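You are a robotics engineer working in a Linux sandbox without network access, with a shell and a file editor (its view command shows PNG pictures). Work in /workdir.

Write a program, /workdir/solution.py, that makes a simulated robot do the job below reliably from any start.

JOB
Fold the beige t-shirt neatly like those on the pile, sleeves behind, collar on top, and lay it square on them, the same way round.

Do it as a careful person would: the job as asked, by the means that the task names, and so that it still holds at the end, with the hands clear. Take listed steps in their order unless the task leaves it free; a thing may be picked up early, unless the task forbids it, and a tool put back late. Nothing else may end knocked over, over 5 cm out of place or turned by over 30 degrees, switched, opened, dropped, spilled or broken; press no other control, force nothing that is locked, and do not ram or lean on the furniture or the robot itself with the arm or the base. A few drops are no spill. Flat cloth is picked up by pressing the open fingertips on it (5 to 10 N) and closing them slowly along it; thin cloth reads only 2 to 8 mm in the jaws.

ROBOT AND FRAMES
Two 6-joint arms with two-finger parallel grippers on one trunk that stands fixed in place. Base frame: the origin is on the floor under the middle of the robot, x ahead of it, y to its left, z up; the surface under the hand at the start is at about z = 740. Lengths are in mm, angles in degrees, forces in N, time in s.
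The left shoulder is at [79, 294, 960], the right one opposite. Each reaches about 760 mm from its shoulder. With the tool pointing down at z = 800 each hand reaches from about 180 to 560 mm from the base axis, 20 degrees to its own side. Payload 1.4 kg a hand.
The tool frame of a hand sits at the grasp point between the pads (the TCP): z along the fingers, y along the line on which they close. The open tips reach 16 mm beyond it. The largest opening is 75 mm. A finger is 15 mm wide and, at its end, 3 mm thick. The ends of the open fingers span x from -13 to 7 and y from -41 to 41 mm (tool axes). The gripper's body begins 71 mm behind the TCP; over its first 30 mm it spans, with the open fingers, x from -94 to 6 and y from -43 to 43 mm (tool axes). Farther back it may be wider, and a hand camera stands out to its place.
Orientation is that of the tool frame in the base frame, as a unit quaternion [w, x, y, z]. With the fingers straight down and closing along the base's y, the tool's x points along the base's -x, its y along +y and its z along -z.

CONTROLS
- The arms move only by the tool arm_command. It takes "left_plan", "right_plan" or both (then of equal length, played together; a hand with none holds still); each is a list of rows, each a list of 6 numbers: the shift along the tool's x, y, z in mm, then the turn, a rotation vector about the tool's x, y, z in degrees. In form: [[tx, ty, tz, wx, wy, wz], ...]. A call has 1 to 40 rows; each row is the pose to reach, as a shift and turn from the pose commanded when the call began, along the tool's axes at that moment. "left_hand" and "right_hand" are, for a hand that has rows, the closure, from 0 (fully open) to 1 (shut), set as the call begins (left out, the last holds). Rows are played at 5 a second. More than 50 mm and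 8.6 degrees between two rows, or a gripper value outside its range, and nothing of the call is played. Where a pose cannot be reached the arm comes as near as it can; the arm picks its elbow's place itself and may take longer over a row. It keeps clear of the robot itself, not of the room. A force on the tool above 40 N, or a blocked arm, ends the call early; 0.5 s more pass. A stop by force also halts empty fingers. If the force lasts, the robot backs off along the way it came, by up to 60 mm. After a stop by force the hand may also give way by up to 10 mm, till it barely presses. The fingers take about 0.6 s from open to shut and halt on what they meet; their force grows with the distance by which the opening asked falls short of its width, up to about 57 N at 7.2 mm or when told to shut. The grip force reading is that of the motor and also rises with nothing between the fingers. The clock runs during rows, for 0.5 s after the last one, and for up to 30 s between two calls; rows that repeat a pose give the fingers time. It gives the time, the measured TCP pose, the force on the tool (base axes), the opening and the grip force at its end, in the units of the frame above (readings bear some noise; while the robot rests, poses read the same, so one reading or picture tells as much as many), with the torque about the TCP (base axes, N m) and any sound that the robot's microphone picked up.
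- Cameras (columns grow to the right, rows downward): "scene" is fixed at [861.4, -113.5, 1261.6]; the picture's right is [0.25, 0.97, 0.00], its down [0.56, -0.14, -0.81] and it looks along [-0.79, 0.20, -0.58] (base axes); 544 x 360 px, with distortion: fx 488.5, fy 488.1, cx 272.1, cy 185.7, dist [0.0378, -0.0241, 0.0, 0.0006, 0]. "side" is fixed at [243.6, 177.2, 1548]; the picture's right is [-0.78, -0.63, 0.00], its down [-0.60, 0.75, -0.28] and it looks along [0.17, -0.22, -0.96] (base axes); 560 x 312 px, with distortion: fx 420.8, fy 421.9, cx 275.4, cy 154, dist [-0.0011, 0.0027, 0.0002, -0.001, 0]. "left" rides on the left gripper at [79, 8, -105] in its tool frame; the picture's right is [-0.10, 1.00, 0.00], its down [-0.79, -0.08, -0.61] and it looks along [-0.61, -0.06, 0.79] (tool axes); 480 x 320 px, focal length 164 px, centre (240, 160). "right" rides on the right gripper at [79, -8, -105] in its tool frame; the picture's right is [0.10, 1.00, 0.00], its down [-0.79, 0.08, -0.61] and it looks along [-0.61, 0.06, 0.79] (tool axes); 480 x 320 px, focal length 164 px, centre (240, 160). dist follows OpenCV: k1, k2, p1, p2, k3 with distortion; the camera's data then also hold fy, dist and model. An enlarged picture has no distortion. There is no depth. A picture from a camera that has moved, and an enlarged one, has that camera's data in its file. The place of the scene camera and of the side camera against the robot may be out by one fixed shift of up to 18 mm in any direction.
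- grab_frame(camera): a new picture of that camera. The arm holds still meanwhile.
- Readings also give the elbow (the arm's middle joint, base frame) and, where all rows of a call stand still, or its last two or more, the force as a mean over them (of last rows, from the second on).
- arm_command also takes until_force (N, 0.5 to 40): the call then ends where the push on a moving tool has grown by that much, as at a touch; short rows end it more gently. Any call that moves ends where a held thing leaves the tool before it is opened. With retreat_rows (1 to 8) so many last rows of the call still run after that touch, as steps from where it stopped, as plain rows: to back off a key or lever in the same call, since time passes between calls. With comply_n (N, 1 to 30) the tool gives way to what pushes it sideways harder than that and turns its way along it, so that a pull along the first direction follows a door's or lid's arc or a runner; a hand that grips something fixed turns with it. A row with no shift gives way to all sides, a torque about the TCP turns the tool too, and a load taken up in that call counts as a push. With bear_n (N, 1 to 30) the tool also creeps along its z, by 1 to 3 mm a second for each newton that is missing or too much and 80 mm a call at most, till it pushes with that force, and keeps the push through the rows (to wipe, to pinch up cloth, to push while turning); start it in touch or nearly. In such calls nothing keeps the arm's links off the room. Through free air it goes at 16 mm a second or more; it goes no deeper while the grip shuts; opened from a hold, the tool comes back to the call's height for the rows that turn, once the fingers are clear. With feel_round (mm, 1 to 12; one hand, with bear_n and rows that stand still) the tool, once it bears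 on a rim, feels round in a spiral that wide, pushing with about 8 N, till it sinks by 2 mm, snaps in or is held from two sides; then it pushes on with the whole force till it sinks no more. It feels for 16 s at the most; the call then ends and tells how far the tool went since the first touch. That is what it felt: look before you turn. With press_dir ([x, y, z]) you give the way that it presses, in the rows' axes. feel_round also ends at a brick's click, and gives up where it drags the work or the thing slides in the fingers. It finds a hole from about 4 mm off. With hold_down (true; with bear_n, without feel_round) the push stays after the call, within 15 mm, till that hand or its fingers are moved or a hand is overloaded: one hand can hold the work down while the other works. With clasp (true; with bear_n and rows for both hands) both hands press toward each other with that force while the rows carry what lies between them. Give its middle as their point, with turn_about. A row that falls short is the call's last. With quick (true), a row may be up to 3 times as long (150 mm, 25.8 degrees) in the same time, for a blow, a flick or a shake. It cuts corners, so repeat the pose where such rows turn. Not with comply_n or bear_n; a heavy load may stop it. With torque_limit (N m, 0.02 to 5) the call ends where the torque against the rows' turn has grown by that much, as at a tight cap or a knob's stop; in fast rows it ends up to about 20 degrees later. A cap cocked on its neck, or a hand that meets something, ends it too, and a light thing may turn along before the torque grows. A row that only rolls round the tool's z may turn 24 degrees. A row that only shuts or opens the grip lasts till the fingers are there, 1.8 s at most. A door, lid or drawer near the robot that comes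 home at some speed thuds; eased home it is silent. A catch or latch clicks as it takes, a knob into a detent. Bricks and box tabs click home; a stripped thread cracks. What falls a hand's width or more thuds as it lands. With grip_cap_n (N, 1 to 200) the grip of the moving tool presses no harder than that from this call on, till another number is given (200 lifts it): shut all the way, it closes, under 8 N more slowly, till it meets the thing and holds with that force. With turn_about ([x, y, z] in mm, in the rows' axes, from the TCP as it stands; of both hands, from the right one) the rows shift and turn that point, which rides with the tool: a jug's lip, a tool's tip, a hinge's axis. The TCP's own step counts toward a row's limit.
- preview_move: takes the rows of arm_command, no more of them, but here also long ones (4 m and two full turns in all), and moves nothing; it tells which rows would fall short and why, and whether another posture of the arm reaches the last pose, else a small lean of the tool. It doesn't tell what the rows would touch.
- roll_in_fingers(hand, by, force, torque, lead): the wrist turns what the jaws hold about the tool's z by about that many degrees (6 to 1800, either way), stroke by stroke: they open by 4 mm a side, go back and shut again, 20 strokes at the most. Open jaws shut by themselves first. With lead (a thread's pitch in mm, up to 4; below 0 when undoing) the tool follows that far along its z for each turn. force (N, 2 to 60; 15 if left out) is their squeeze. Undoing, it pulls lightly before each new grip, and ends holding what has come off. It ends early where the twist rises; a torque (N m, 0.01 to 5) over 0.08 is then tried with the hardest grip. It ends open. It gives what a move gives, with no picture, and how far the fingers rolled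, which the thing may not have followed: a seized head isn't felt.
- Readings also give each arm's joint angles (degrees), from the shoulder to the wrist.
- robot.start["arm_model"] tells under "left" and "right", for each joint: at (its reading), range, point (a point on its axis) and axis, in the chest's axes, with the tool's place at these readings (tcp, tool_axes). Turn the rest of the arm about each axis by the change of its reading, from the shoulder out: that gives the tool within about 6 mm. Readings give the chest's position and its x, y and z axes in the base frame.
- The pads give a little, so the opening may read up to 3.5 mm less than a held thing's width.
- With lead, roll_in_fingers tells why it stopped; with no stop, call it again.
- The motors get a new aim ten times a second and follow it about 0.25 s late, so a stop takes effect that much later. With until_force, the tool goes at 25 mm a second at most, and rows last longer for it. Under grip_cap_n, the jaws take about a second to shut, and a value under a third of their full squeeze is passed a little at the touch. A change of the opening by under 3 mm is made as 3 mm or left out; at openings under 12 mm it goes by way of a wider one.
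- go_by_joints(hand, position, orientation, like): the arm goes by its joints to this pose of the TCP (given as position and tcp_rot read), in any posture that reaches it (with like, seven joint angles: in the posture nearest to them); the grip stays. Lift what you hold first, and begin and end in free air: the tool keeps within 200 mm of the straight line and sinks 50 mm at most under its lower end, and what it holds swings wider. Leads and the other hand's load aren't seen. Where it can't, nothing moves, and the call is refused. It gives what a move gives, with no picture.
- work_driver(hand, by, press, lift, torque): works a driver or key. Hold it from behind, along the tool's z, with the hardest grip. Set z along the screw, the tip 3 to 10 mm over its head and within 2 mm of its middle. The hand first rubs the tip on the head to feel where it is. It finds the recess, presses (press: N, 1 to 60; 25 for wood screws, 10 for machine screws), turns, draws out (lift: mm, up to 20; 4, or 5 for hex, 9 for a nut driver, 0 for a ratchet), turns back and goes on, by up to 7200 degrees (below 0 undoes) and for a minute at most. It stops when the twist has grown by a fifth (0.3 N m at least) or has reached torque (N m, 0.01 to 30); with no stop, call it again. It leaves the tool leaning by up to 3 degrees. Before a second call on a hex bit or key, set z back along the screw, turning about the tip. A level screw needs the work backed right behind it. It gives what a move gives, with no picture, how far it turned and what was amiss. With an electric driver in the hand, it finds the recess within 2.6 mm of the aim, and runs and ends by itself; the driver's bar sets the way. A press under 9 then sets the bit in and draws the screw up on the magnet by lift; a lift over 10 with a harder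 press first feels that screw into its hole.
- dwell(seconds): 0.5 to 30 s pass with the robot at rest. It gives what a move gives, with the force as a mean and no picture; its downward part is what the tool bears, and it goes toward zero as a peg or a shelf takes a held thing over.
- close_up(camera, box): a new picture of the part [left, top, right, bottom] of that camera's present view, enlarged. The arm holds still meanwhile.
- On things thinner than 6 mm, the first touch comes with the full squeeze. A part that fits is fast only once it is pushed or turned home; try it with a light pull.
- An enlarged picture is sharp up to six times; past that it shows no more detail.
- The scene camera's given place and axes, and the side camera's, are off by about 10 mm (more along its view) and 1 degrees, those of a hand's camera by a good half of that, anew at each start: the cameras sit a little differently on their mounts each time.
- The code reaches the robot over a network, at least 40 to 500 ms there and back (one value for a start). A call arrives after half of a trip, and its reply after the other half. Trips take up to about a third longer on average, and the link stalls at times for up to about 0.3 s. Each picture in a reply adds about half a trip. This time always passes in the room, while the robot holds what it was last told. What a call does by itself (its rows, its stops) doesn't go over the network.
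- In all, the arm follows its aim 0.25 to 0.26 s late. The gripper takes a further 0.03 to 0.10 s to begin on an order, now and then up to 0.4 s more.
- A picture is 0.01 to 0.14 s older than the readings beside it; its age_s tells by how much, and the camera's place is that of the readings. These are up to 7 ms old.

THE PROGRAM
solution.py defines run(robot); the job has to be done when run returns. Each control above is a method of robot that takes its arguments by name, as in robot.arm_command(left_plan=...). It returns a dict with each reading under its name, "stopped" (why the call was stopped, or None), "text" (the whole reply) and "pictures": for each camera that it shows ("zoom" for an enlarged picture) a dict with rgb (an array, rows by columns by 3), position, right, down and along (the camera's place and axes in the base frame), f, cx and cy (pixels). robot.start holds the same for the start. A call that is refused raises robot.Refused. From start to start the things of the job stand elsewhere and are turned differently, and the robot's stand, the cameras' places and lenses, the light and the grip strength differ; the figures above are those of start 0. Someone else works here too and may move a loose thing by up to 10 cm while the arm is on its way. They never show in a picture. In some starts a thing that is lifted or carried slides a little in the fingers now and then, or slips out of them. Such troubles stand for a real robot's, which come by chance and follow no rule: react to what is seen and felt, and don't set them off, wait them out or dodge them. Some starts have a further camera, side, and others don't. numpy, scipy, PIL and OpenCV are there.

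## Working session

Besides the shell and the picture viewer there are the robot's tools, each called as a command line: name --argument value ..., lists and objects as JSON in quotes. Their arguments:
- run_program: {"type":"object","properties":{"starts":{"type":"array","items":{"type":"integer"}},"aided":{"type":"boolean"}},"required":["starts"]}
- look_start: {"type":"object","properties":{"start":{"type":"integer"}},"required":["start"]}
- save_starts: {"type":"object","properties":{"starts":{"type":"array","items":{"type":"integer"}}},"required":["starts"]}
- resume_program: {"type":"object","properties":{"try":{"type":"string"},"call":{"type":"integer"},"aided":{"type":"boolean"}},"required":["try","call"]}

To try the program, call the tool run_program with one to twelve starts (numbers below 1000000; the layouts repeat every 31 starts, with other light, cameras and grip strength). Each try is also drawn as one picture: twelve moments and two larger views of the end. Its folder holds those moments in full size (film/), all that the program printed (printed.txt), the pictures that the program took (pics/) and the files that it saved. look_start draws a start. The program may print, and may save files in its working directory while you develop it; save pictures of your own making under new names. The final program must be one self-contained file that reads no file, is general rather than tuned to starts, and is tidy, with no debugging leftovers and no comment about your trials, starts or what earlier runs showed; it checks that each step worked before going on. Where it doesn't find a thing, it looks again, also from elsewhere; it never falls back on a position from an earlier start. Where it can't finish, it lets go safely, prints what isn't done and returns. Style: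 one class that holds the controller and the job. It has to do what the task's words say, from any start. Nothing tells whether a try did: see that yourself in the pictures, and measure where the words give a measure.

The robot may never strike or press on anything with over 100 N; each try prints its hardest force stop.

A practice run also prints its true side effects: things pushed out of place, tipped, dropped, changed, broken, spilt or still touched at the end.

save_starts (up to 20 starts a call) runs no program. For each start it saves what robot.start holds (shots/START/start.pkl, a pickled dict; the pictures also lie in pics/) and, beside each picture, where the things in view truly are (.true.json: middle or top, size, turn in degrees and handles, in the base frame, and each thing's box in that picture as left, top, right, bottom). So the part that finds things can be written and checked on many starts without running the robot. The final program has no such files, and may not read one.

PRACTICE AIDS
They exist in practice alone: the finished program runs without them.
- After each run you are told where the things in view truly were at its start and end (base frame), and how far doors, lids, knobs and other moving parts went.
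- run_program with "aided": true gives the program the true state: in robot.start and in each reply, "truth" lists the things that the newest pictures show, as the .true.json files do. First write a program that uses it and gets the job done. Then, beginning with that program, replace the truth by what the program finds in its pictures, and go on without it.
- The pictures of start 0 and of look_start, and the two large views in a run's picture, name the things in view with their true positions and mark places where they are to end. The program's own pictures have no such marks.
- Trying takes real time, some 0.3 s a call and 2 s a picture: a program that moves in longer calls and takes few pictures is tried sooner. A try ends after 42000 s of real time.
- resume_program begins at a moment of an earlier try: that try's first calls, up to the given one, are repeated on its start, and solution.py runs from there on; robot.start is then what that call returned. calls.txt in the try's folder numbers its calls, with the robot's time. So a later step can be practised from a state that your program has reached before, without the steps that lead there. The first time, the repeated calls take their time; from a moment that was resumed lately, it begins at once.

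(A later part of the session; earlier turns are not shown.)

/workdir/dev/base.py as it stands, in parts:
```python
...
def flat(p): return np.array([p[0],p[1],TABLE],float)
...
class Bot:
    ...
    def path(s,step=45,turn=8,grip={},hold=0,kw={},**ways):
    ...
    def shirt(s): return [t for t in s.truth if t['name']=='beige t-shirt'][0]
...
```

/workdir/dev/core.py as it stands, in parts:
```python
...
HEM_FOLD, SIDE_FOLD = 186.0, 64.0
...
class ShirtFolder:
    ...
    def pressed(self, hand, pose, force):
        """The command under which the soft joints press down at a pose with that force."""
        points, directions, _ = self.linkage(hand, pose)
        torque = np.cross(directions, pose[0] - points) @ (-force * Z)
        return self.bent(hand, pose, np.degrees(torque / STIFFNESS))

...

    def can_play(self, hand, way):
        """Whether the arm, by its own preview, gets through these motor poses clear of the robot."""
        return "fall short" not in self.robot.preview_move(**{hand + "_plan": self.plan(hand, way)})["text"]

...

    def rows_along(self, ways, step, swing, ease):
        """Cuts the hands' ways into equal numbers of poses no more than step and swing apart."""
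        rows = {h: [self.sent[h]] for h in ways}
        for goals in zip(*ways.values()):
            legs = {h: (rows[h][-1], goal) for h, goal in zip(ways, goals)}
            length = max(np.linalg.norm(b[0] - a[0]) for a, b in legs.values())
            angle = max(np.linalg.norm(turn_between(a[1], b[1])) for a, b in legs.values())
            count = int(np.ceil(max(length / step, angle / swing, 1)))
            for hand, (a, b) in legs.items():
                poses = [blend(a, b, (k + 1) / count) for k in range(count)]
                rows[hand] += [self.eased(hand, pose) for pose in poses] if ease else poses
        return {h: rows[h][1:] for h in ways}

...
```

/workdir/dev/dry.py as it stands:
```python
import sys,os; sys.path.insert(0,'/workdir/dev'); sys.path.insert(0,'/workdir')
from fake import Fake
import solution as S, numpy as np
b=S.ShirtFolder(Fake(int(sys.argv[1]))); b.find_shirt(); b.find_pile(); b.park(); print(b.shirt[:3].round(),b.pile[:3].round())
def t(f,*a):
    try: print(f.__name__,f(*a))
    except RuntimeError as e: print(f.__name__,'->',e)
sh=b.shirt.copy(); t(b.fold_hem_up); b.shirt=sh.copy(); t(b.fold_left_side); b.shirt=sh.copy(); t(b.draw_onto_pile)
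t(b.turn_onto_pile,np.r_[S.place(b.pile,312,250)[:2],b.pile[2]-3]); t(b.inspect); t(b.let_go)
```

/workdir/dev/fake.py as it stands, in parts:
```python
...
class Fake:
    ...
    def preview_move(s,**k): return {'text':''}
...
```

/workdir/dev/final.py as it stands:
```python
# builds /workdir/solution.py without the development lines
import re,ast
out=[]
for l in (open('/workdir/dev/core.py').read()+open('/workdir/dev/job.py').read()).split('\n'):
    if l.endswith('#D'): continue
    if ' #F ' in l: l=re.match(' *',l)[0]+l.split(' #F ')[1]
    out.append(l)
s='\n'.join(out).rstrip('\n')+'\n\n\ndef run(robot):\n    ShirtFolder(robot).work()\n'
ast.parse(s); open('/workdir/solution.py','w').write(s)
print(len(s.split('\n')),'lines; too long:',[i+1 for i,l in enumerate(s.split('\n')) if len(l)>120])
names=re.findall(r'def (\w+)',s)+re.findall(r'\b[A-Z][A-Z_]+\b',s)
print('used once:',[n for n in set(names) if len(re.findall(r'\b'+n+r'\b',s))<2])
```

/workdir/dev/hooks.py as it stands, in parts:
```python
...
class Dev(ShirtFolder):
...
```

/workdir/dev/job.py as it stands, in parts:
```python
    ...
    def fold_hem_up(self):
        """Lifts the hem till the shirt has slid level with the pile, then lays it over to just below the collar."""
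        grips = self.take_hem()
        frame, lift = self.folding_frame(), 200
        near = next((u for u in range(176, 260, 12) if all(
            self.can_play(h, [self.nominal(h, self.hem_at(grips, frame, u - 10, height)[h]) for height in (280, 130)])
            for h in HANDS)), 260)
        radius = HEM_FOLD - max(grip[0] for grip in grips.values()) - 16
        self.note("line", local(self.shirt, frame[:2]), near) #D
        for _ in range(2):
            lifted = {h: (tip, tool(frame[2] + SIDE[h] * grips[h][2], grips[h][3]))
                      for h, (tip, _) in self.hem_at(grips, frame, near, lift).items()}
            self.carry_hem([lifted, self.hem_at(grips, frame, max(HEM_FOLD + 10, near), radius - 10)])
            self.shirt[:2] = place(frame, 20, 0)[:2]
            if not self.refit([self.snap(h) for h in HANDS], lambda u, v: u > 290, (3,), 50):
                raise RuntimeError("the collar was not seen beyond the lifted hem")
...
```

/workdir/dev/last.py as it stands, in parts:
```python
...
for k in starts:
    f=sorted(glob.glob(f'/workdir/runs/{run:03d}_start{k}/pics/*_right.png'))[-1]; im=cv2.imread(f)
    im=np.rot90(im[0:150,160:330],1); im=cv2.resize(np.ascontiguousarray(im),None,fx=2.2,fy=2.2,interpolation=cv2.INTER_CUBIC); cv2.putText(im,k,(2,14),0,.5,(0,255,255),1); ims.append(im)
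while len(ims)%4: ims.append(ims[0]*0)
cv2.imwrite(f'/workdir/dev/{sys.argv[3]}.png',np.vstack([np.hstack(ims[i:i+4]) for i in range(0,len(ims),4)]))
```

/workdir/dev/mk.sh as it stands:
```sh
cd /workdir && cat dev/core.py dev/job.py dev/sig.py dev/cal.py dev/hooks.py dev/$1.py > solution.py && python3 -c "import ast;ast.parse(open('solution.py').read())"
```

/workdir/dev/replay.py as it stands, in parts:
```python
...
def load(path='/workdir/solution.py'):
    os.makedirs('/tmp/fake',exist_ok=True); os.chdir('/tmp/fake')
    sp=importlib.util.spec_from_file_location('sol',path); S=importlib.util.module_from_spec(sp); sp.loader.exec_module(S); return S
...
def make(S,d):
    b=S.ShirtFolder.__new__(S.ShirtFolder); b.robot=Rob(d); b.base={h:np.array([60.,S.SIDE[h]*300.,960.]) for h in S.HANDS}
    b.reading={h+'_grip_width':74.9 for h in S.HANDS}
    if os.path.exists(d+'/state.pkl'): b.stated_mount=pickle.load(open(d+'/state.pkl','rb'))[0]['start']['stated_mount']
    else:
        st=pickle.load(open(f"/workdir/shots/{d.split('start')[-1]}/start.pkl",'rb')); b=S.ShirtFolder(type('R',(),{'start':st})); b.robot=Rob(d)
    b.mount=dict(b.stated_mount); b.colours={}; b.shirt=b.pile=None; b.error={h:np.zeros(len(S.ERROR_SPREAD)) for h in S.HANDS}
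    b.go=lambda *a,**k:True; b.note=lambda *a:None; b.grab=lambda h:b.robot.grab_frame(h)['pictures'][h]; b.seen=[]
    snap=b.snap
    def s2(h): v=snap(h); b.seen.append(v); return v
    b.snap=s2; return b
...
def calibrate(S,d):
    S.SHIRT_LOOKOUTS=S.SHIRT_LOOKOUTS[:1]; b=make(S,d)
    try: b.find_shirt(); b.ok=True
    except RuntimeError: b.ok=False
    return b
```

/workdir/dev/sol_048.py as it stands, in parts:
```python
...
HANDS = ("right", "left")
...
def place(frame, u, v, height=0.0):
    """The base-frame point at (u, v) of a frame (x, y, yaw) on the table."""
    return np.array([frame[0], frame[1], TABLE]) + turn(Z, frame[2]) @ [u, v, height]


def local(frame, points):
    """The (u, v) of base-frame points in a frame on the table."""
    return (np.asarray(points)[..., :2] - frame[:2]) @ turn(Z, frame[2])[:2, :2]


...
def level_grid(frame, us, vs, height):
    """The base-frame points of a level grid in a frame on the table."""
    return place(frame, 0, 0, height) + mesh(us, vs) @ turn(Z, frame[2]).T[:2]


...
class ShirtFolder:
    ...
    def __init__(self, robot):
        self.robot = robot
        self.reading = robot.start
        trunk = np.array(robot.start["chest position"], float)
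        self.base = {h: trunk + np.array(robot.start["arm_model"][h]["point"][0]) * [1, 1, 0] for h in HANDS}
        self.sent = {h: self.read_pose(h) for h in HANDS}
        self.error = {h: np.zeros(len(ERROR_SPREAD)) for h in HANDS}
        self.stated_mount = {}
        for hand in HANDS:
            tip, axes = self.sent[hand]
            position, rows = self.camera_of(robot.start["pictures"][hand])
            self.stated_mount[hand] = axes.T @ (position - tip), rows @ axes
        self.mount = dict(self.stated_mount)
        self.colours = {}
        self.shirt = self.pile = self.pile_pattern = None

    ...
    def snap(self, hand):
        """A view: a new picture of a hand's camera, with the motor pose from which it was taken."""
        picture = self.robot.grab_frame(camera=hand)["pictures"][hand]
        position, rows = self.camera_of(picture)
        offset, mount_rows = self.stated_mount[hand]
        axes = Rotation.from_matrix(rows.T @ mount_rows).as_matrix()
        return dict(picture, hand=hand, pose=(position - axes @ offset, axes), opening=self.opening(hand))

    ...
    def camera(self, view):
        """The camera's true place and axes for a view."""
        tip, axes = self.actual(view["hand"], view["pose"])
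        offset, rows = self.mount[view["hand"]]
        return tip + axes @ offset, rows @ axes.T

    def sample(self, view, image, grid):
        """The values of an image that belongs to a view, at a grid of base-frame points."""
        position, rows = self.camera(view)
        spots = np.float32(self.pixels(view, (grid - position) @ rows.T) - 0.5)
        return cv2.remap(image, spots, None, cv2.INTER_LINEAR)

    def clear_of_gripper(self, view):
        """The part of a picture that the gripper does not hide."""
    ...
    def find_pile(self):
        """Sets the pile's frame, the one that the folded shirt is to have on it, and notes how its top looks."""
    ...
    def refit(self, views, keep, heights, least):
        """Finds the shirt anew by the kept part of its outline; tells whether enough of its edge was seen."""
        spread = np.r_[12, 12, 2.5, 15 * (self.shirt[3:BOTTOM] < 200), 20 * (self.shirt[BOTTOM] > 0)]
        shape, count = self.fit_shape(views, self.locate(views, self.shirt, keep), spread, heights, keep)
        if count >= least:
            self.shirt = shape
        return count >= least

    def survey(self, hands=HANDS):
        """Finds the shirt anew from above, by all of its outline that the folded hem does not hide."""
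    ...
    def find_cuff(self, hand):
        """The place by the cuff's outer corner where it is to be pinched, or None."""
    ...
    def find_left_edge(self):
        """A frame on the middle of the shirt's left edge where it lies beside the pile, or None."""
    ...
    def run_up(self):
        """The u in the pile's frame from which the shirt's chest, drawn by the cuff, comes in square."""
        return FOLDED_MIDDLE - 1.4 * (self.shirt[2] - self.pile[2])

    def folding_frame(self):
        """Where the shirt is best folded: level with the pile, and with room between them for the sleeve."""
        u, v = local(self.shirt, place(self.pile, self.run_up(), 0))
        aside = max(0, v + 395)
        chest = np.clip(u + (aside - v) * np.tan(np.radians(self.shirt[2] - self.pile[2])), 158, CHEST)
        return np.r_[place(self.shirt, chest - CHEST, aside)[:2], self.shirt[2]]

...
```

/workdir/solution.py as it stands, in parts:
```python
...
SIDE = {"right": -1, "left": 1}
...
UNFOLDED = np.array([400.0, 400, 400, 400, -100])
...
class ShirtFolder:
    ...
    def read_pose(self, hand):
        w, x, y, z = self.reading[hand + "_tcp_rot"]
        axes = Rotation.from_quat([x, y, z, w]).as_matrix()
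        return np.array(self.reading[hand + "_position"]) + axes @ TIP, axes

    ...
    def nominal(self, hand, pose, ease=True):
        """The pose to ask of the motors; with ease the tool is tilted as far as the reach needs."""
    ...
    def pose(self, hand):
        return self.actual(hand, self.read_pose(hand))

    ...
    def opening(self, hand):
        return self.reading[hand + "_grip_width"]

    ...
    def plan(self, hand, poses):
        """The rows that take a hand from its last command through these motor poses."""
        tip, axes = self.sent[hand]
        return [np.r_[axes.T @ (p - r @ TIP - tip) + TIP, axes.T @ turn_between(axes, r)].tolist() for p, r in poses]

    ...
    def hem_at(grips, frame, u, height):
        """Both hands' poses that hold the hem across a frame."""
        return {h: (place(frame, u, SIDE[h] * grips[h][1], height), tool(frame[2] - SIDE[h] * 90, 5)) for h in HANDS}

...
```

```bash
cd /workdir; cat > dev/t9.py <<'E'
# t9.py run start : offline replay of an unaided run's later looks; saves the controller's state
import sys,pickle,glob; sys.path.insert(0,'/workdir/dev')
from replay import *
run,k=int(sys.argv[1]),sys.argv[2]; d=f'/workdir/runs/{run:03d}_start{k}'; S=load('/workdir/dev/sol_048.py')
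b=calibrate(S,d); b.park=lambda *a:None; b.find_pile(); flat=b.shirt.copy(); fr=b.folding_frame()
print(k,'shirt',flat[:3],'pile',b.pile[:3],'line',S.local(flat,fr[:2]),'runup',round(b.run_up()))
P=b.robot.p; n=len(P)
def view(i,op=74.9):
    b.robot.i=i%n; b.reading={h+'_grip_width':op for h in S.HANDS}; return b.snap(P[i][0])
b.shirt[:2]=S.place(fr,20,0)[:2]; b.refit([view(-15,2.5),view(-14,2.5)],lambda u,v:u>290,(3,),50); print(' dragged',S.local(fr,S.place(b.shirt,333,0))-[333,0],round(b.shirt[2]-fr[2],1))
b.reading={h+'_grip_width':74.9 for h in S.HANDS}
b.shirt[7]=198; b.robot.i=n-13; v1=b.survey(); print(' half',b.shirt)
b.shirt[S.LEFT]=64; b.robot.i=n-10; v2=b.survey(S.HANDS[::-1]); print(' left',b.shirt)
b.find_pile(); body=S.local(b.pile,S.place(b.shirt,333,0)); print(' body',body,'rel',round(b.shirt[2]-b.pile[2],1),'astray',round(body[0]-b.run_up()))
print(' cuff',S.local(b.pile,b.find_cuff('right'))); e=b.find_left_edge(); print(' edge',S.local(b.pile,e[:2]),round(e[2]-b.pile[2],1))
st={a:getattr(b,a) for a in ('error','stated_mount','mount','colours','shirt','pile','pile_pattern')}; st['n']=0; pickle.dump(st,open(d+'/st.pkl','wb'))
def top(views,fr,us,vs):
    g=S.level_grid(fr,us,vs,10); im=np.zeros(g.shape,np.uint8); best=np.zeros(g.shape[:2])
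    for v in views:
        p=b.camera(v)[0]; w=(b.sample(v,np.float32(b.clear_of_gripper(v)),g)>.99)/np.linalg.norm(g-p,axis=2)**6; c=b.sample(v,v['rgb'],g); im[w>best]=c[w>best]; best=np.maximum(best,w)
    return im
im=np.hstack([top(v2,b.shirt,np.arange(480,160,-1.),np.arange(120,-280,-1.)),top([b.seen[-1]],b.pile,np.arange(480,160,-1.),np.arange(320,80,-1.))]); cv2.putText(im,k,(2,14),0,.5,(255,255,0),1)
cv2.imwrite(f'/tmp/t9_{k}.png',im[:,:,::-1])
E
for a in "37 113" "37 114" "45 130" "48 144" "48 145"; do python3 dev/t9.py $a > /tmp/o_${a// /_}.txt 2>&1 & done; wait; cat /tmp/o_*.txt; python3 -c "
import cv2,numpy as np
I=[cv2.imread(f'/tmp/t9_{k}.png') for k in (114,145,113,144,130)]; I.append(I[0]*0)
cv2.imwrite('dev/a.png',np.vstack([np.hstack(I[i:i+2]) for i in (0,2,4)]))"
```

```text
113 shirt [213.4  28.7  14.9] pile [ 154.1 -360.9    7.5] line [-139.5    0. ] runup 302
 dragged [2.  6.3] -0.0
 half [ 93.7 -27.4  19.6 400.  400.  400.  400.  219.2]
 left [ 88.6 -29.1  23.6 400.  400.   97.5  51.8 221.8]
 body [291.9 427.2] rel 17.0 astray 4
 cuff [341.7 174.5]
 edge [302.1 260. ] -0.3
114 shirt [228.2 -40.6  15.3] pile [ 156.5 -378.1    3. ] line [-117.1   25.5] runup 295
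 dragged [60.3 -6.7] -4.4
 half [163.9  -9.2  11.1 400.  400.  400.  400.  204. ]
 left [163.6  -7.7  13.4 400.  400.   88.2  59.2 200.2]
 body [348.7 429.7] rel 11.1 astray 52
 cuff [390.9 182.9]
 edge [307.7 256. ] -7.0
130 shirt [227.9  94.6  17. ] pile [ 168.1 -280.     1.9] line [-106.2   -0. ] runup 291
 dragged [ 3.2 14.7] 1.4
 half [132.4  63.7  19.6 400.  400.  400.  400.  205.5]
 left [131.1  61.   21.2 400.  400.   74.9  63.9 207.2]
 body [286.4 451.3] rel 19.6 astray 2
 cuff [363.  216.8]
 edge [305.7 234. ] 2.5
144 shirt [211.3  26.6  15.4] pile [ 155.3 -381.1   10.1] line [-154.5    0. ] runup 305
 dragged [ 0.2 -7.6] -1.7
 half [ 63.6  -8.5  13.9 400.  400.  400.  400.  200.2]
 left [ 62.6  -6.3  15.5 400.  400.   77.8  63.2 200.7]
 body [267.  405.8] rel 10.7 astray -30
 cuff [307.5 173. ]
 edge [312.2 245. ] -4.2
145 shirt [232.3 -38.8  16. ] pile [ 166.5 -376.5    2.9] line [-111.3   21.8] runup 294
 dragged [57.3 -0.1] -5.1
 half [170.6 -13.8  11.  400.  400.  400.  400.  201.7]
 left [168.2  -8.1  13.1 400.  400.   90.6  65.2 199. ]
 body [349.2 427.3] rel 10.1 astray 51
 cuff [387.  184.1]
 edge [306.5 247. ] -5.4
```

View /workdir/dev/a.png

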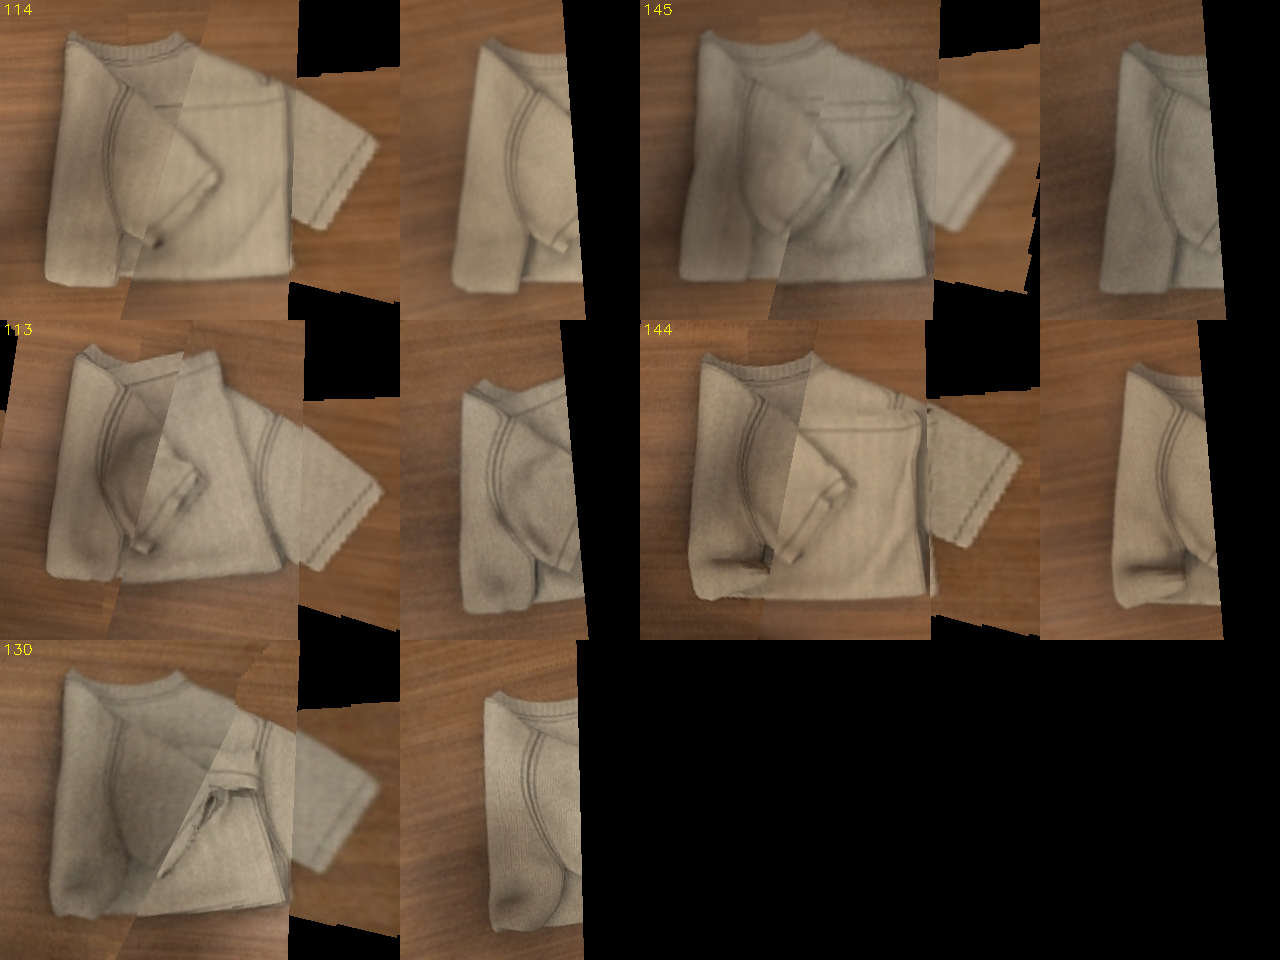

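```bash
cd /workdir; sed -n '63,100p' runs/048_start145/calls.txt | tr '\n' ';'; cat > dev/ur.py <<'E'
# ur.py run start body.py : solution.py = the final build + restored calibration + an experiment
import sys,pickle,base64,zlib,subprocess
run,k=int(sys.argv[1]),sys.argv[2]; m=pickle.load(open(f'/workdir/runs/{run:03d}_start{k}/st.pkl','rb'))
open('/workdir/dev/st.py','w').write(f'''import base64,zlib
def restore(robot):
    b=Dev.__new__(Dev); b.__dict__.update(pickle.loads(zlib.decompress(base64.b64decode({base64.b64encode(zlib.compress(pickle.dumps(m)))!r})))); b.robot=robot; b.reading=robot.start
    b.base={{h:np.array([60.,SIDE[h]*300.,960.]) for h in HANDS}}; b.sent={{h:b.read_pose(h) for h in HANDS}}; return b
''')
subprocess.run(f'cd /workdir; cat dev/st.py dev/film.py {sys.argv[3]} > dev/e24.py; sh dev/mk.sh e24',shell=True)
E
cat > dev/r1.py <<'E'
def run(robot):
    b=restore(robot); b.shirt=np.r_[228.2,-40.6,15.3,UNFOLDED]; frame=b.folding_frame(); grips={h:(9,152,-90,10) for h in HANDS}
    print({h:b.pose(h)[0] for h in HANDS},{h:b.opening(h) for h in HANDS})
    for u in (176,200,224):
        for h in HANDS:
            way=[b.nominal(h,b.hem_at(grips,frame,u-10,z)[h]) for z in (280,130)]
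            print(u,h,way[0][0],robot.preview_move(**{h+'_plan':b.plan(h,way)})['text'][:420])
E
python3 dev/ur.py 37 114 dev/r1.py
```

```text
63 105.4 s arm_command;64 107.9 s arm_command;65 108.1 s preview_move;66 108.3 s preview_move;67 108.5 s preview_move;68 108.7 s preview_move;69 108.9 s preview_move;70 109.0 s preview_move;71 109.2 s preview_move;72 109.4 s preview_move;73 109.6 s preview_move;74 109.8 s preview_move;75 110.0 s preview_move;76 110.2 s preview_move;77 113.6 s arm_command;78 113.8 s preview_move;79 115.8 s arm_command;80 116.0 s grab_frame;81 116.3 s grab_frame;82 118.1 s arm_command;83 120.2 s arm_command;84 122.0 s arm_command;85 122.2 s preview_move;86 122.4 s preview_move;87 122.6 s preview_move;88 122.8 s preview_move;89 123.0 s preview_move;90 123.3 s preview_move;91 123.5 s preview_move;92 126.6 s arm_command;93 126.8 s grab_frame;94 127.1 s grab_frame;95 130.0 s arm_command;96 130.2 s grab_frame;97 130.6 s grab_frame;98 134.0 s arm_command;99 135.7 s arm_command;100 137.2 s arm_command;
```

resume_program --try "037_start114" --call 76

```text
start 114: the program ran to its end; ended at 126 s after 6 calls; force stops 0; side effects: show tee is still touched; picture: runs/050_start114/film.png
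truly, at the start (base frame, mm): beige t-shirt middle [459.0, 18.0, 742.0], its own corners (two of the hem, then the upper outer ends) [[279.0, -204.0, 742.0], [191.0, 118.0, 742.0], [503.0, 292.0, 743.0], [636.0, -195.0, 743.0]], the middle of its top edge [654.0, 72.0, 742.0], 100% lying open; folded beige t-shirt middle [481.0, -375.0, 771.0], turned -87.0 degrees; folded beige t-shirt middle [483.0, -369.0, 750.0], turned -90.0 degrees; side handle middle [409.0, 435.0, 762.0], turned -75.0 degrees; water pan middle [194.0, 423.0, 772.0], turned -75.0 degrees; lid knob middle [307.0, 464.0, 757.0], turned -75.0 degrees; handle rest middle [402.0, 459.0, 750.0], turned -75.0 degrees; side handle middle [396.0, 483.0, 762.0], turned -75.0 degrees
truly, at the end (base frame, mm): beige t-shirt middle [441.0, 9.0, 755.0], its own corners (two of the hem, then the upper outer ends) [[300.0, -199.0, 828.0], [207.0, 111.0, 829.0], [478.0, 282.0, 743.0], [620.0, -201.0, 742.0]], the middle of its top edge [632.0, 64.0, 742.0], 99% lying open; folded beige t-shirt middle [481.0, -375.0, 771.0], turned -87.0 degrees; folded beige t-shirt middle [483.0, -369.0, 750.0], turned -90.0 degrees; water pan middle [194.0, 423.0, 772.0], turned -75.0 degrees; lid knob middle [307.0, 464.0, 757.0], turned -75.0 degrees; side handle middle [409.0, 435.0, 762.0], turned -75.0 degrees; handle rest middle [402.0, 459.0, 750.0], turned -75.0 degrees; side handle middle [396.0, 483.0, 762.0], turned -75.0 degrees
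{'right': array([ 291.2, -185.3,  827.5]), 'left': array([207.7, 107.9, 826.2])} {'right': 2.7, 'left': 2.0}
176 right [ 315.6 -156.1 1021.4] right hand would fall short: row 2 (row 2: the arm would meet the other arm; short by 19.0 mm and 1.0 degrees; no clear posture reaches the last pose from here; it does with the tool turned by [4.0, -14.0, -1.0] degrees about the base axes)
176 left [ 226.4  131.1 1023.5] every row is in reach
200 right [ 339.2 -149.6 1021.3] right hand would fall short: row 2 (row 2: the arm would meet the other arm; short by 37.0 mm and 1.0 degrees; no clear posture reaches the last pose from here; it does with the tool turned by [8.0, 13.0, 1.0] degrees about the base axes)
200 left [ 251.4  138.6 1023.1] every row is in reach
224 right [ 362.7 -143.1 1021. ] right hand would fall short: row 2 (row 2: the arm would meet the other arm; short by 37.0 mm and 2.0 degrees; no clear posture reaches the last pose from here; it does with the tool turned by [-4.0, 14.0, 1.0] degrees about the base axes)
224 left [ 276.1  146.1 1022.6] every row is in reach
```

```bash
cd /workdir; cp dev/sol_048.py solution.py
```

```text
(no output)
```

```bash
cd /workdir; python3 - <<'E'
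p='dev/core.py'; s=open(p).read()
old=s[s.index("    def can_play(self"):s.index("    def rows_along")]
print(old)
new='''    def can_play(self, ways):
        """Whether the arms, by their own preview, get through these ways of motor poses clear of the robot."""
        plans = {h + "_plan": self.plan(h, way) for h, way in ways.items()}
        return "fall short" not in self.robot.preview_move(**plans)["text"]

    def can_press(self, hand, pose):
        tip, axes = self.pressed(hand, self.nominal(hand, pose), 12)
        return self.can_play({hand: [(tip + 120 * Z, axes), (tip + 40 * Z, axes), (tip - 6 * X, axes)]})

'''
open('/tmp/old_can.txt','w').write(old)
s=s.replace(old,new); open(p,'w').write(s)
p='dev/job.py'; s=open(p).read()
old=s[s.index("        near = next((u for u"):s.index("        radius = HEM_FOLD")]
new='''        near = next((u for u in range(176, 260, 12) if self.can_play(
            {h: [self.nominal(h, self.hem_at(grips, frame, u - 10, height)[h]) for height in (280, 130)]
             for h in HANDS})), 260)
'''
s=s.replace(old,new); open(p,'w').write(s)
E
grep -n can_play dev/*.py | grep -v _v | grep -v sol_ | cut -c1-120
cat > dev/r1.py <<'E'
def run(robot):
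    b=restore(robot); b.shirt=np.r_[228.2,-40.6,15.3,UNFOLDED]; frame=b.folding_frame(); grips={h:(9,152,-90,10) for h in HANDS}
    for u in (80,104,128,152,176,200):
        ways={h:[b.nominal(h,b.hem_at(grips,frame,u-10,z)[h]) for z in (280,130)] for h in HANDS}
        print(u,b.can_play(ways),robot.preview_move(**{h+'_plan':b.plan(h,w) for h,w in ways.items()})['text'][:300])
E
python3 dev/ur.py 37 114 dev/r1.py
```

```text
    def can_play(self, hand, way):
        """Whether the arm, by its own preview, gets through these motor poses clear of the robot."""
        return "fall short" not in self.robot.preview_move(**{hand + "_plan": self.plan(hand, way)})["text"]

    def can_press(self, hand, pose):
        tip, axes = self.pressed(hand, self.nominal(hand, pose), 12)
        return self.can_play(hand, [(tip + 120 * Z, axes), (tip + 40 * Z, axes), (tip - 6 * X, axes)])


dev/core.py:258:    def can_play(self, ways):
dev/core.py:265:        return self.can_play({hand: [(tip + 120 * Z, axes), (tip + 40 * Z, axes), (tip - 6 * X, axes)]})
dev/job.py:259:        near = next((u for u in range(176, 260, 12) if self.can_play(
```

resume_program --try "037_start114" --call 76

```text
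start 114: the program ran to its end; ended at 127 s after 12 calls; force stops 0; side effects: show tee is still touched; picture: runs/051_start114/film.png
truly, at the start (base frame, mm): beige t-shirt middle [459.0, 18.0, 742.0], its own corners (two of the hem, then the upper outer ends) [[279.0, -204.0, 742.0], [191.0, 118.0, 742.0], [503.0, 292.0, 743.0], [636.0, -195.0, 743.0]], the middle of its top edge [654.0, 72.0, 742.0], 100% lying open; folded beige t-shirt middle [481.0, -375.0, 771.0], turned -87.0 degrees; folded beige t-shirt middle [483.0, -369.0, 750.0], turned -90.0 degrees; side handle middle [409.0, 435.0, 762.0], turned -75.0 degrees; water pan middle [194.0, 423.0, 772.0], turned -75.0 degrees; lid knob middle [307.0, 464.0, 757.0], turned -75.0 degrees; handle rest middle [402.0, 459.0, 750.0], turned -75.0 degrees; side handle middle [396.0, 483.0, 762.0], turned -75.0 degrees
truly, at the end (base frame, mm): beige t-shirt middle [441.0, 9.0, 755.0], its own corners (two of the hem, then the upper outer ends) [[301.0, -199.0, 828.0], [208.0, 111.0, 829.0], [478.0, 282.0, 743.0], [620.0, -201.0, 742.0]], the middle of its top edge [632.0, 64.0, 742.0], 99% lying open; folded beige t-shirt middle [481.0, -375.0, 771.0], turned -87.0 degrees; folded beige t-shirt middle [483.0, -369.0, 750.0], turned -90.0 degrees; water pan middle [194.0, 423.0, 772.0], turned -75.0 degrees; lid knob middle [307.0, 464.0, 757.0], turned -75.0 degrees; side handle middle [409.0, 435.0, 762.0], turned -75.0 degrees; handle rest middle [402.0, 459.0, 750.0], turned -75.0 degrees; side handle middle [396.0, 483.0, 762.0], turned -75.0 degrees
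80 True every row is in reach
104 True every row is in reach
128 True every row is in reach
152 True every row is in reach
176 True every row is in reach
200 True every row is in reach
```

```bash
cd /workdir; cp dev/sol_048.py solution.py; for d in runs/0{29,37,45,48}_start*; do echo -n "$(basename $d) L$(( ${d##*start} % 31 )): "; awk '{ if ($4=="preview_move") n++; else if (n) {printf "%d ", n; n=0} } END {print ""}' $d/calls.txt; done | awk '{printf "%s | ", $0; if (NR%4==0) print ""}'
```

```text
029_start100 L7: 4 1 2  | 029_start101 L8: 3 1 2  | 029_start102 L9: 4 1 2  | 029_start103 L10: 4 1 4 1 4 1  | 
029_start104 L11: 2 1 2  | 029_start105 L12: 2 1 2  | 029_start106 L13: 4 1 2  | 029_start107 L14: 4 1 2  | 
029_start108 L15: 4 1 2  | 029_start109 L16: 1 1 2  | 029_start110 L17: 4 1 2  | 029_start111 L18: 4 1 2  | 
037_start112 L19: 2 1 2  | 037_start113 L20: 4 1 2  | 037_start114 L21: 4 1 7  | 037_start115 L22: 4 1 2  | 
037_start116 L23: 4 1 2  | 037_start117 L24: 2 1 2  | 037_start118 L25: 1 1 2  | 037_start119 L26: 4 1 2  | 
037_start120 L27: 2 1 2  | 037_start121 L28: 4 1 2  | 037_start122 L29: 2 1 2  | 037_start123 L30: 3 1 2  | 
045_start124 L0: 2 1 2  | 045_start125 L1: 1 1 2  | 045_start126 L2: 1 1 2  | 045_start127 L3: 4 1 2  | 
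045_start128 L4: 4 1 2  | 045_start129 L5: 4 1 2  | 045_start130 L6: 4 1 2  | 045_start131 L7: 4 1 2  | 
045_start132 L8: 3 1 2  | 045_start133 L9: 4 1 2  | 045_start134 L10: 4 1 2  | 045_start135 L11: 2 1 2  | 
048_start136 L12: 2 1 2  | 048_start137 L13: 4 1 2  | 048_start138 L14: 4 1 2  | 048_start139 L15: 4 1 2  | 
048_start140 L16: 1 1 2  | 048_start141 L17: 4 1 2  | 048_start142 L18: 4 1 2  | 048_start143 L19: 2 1 2  | 
048_start144 L20: 4 1 2  | 048_start145 L21: 12 1 7  | 048_start146 L22: 4 1 2  | 048_start147 L23: 4 1 2  | 
```

```bash
cd /workdir && python3 dev/final.py && python3 dev/dry.py 3; wc -l solution.py; awk 'length>120' solution.py | head; diff dev/sol_048.py solution.py
```

```text
973 lines; too long: []
used once: ['run', '__init__', 'INTER_LINEAR', 'INTER_CUBIC']
[236.  26.  15.] [ 174. -345.    9.]
fold_hem_up -> the hem did not come to lie below the collar
fold_left_side -> the left side could not be folded in
draw_onto_pile [405.5  96.3  11.5]
turn_onto_pile None
inspect -> the shirt lies off the pile's edges or part of it sticks out; the shirt's front does not lie flat on top (its edges are within 26 mm of the pile's, its collar within 8 mm of the middle)
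let_go None
972 solution.py
255,257c255,258
<     def can_play(self, hand, way):
<         """Whether the arm, by its own preview, gets through these motor poses clear of the robot."""
<         return "fall short" not in self.robot.preview_move(**{hand + "_plan": self.plan(hand, way)})["text"]
---
>     def can_play(self, ways):
>         """Whether the arms, by their own preview, get through these ways of motor poses clear of the robot."""
>         plans = {h + "_plan": self.plan(h, way) for h, way in ways.items()}
>         return "fall short" not in self.robot.preview_move(**plans)["text"]
261c262
<         return self.can_play(hand, [(tip + 120 * Z, axes), (tip + 40 * Z, axes), (tip - 6 * X, axes)])
---
>         return self.can_play({hand: [(tip + 120 * Z, axes), (tip + 40 * Z, axes), (tip - 6 * X, axes)]})
817,819c818,820
<         near = next((u for u in range(176, 260, 12) if all(
<             self.can_play(h, [self.nominal(h, self.hem_at(grips, frame, u - 10, height)[h]) for height in (280, 130)])
<             for h in HANDS)), 260)
---
>         near = next((u for u in range(176, 260, 12) if self.can_play(
>             {h: [self.nominal(h, self.hem_at(grips, frame, u - 10, height)[h]) for height in (280, 130)]
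>              for h in HANDS})), 260)
```

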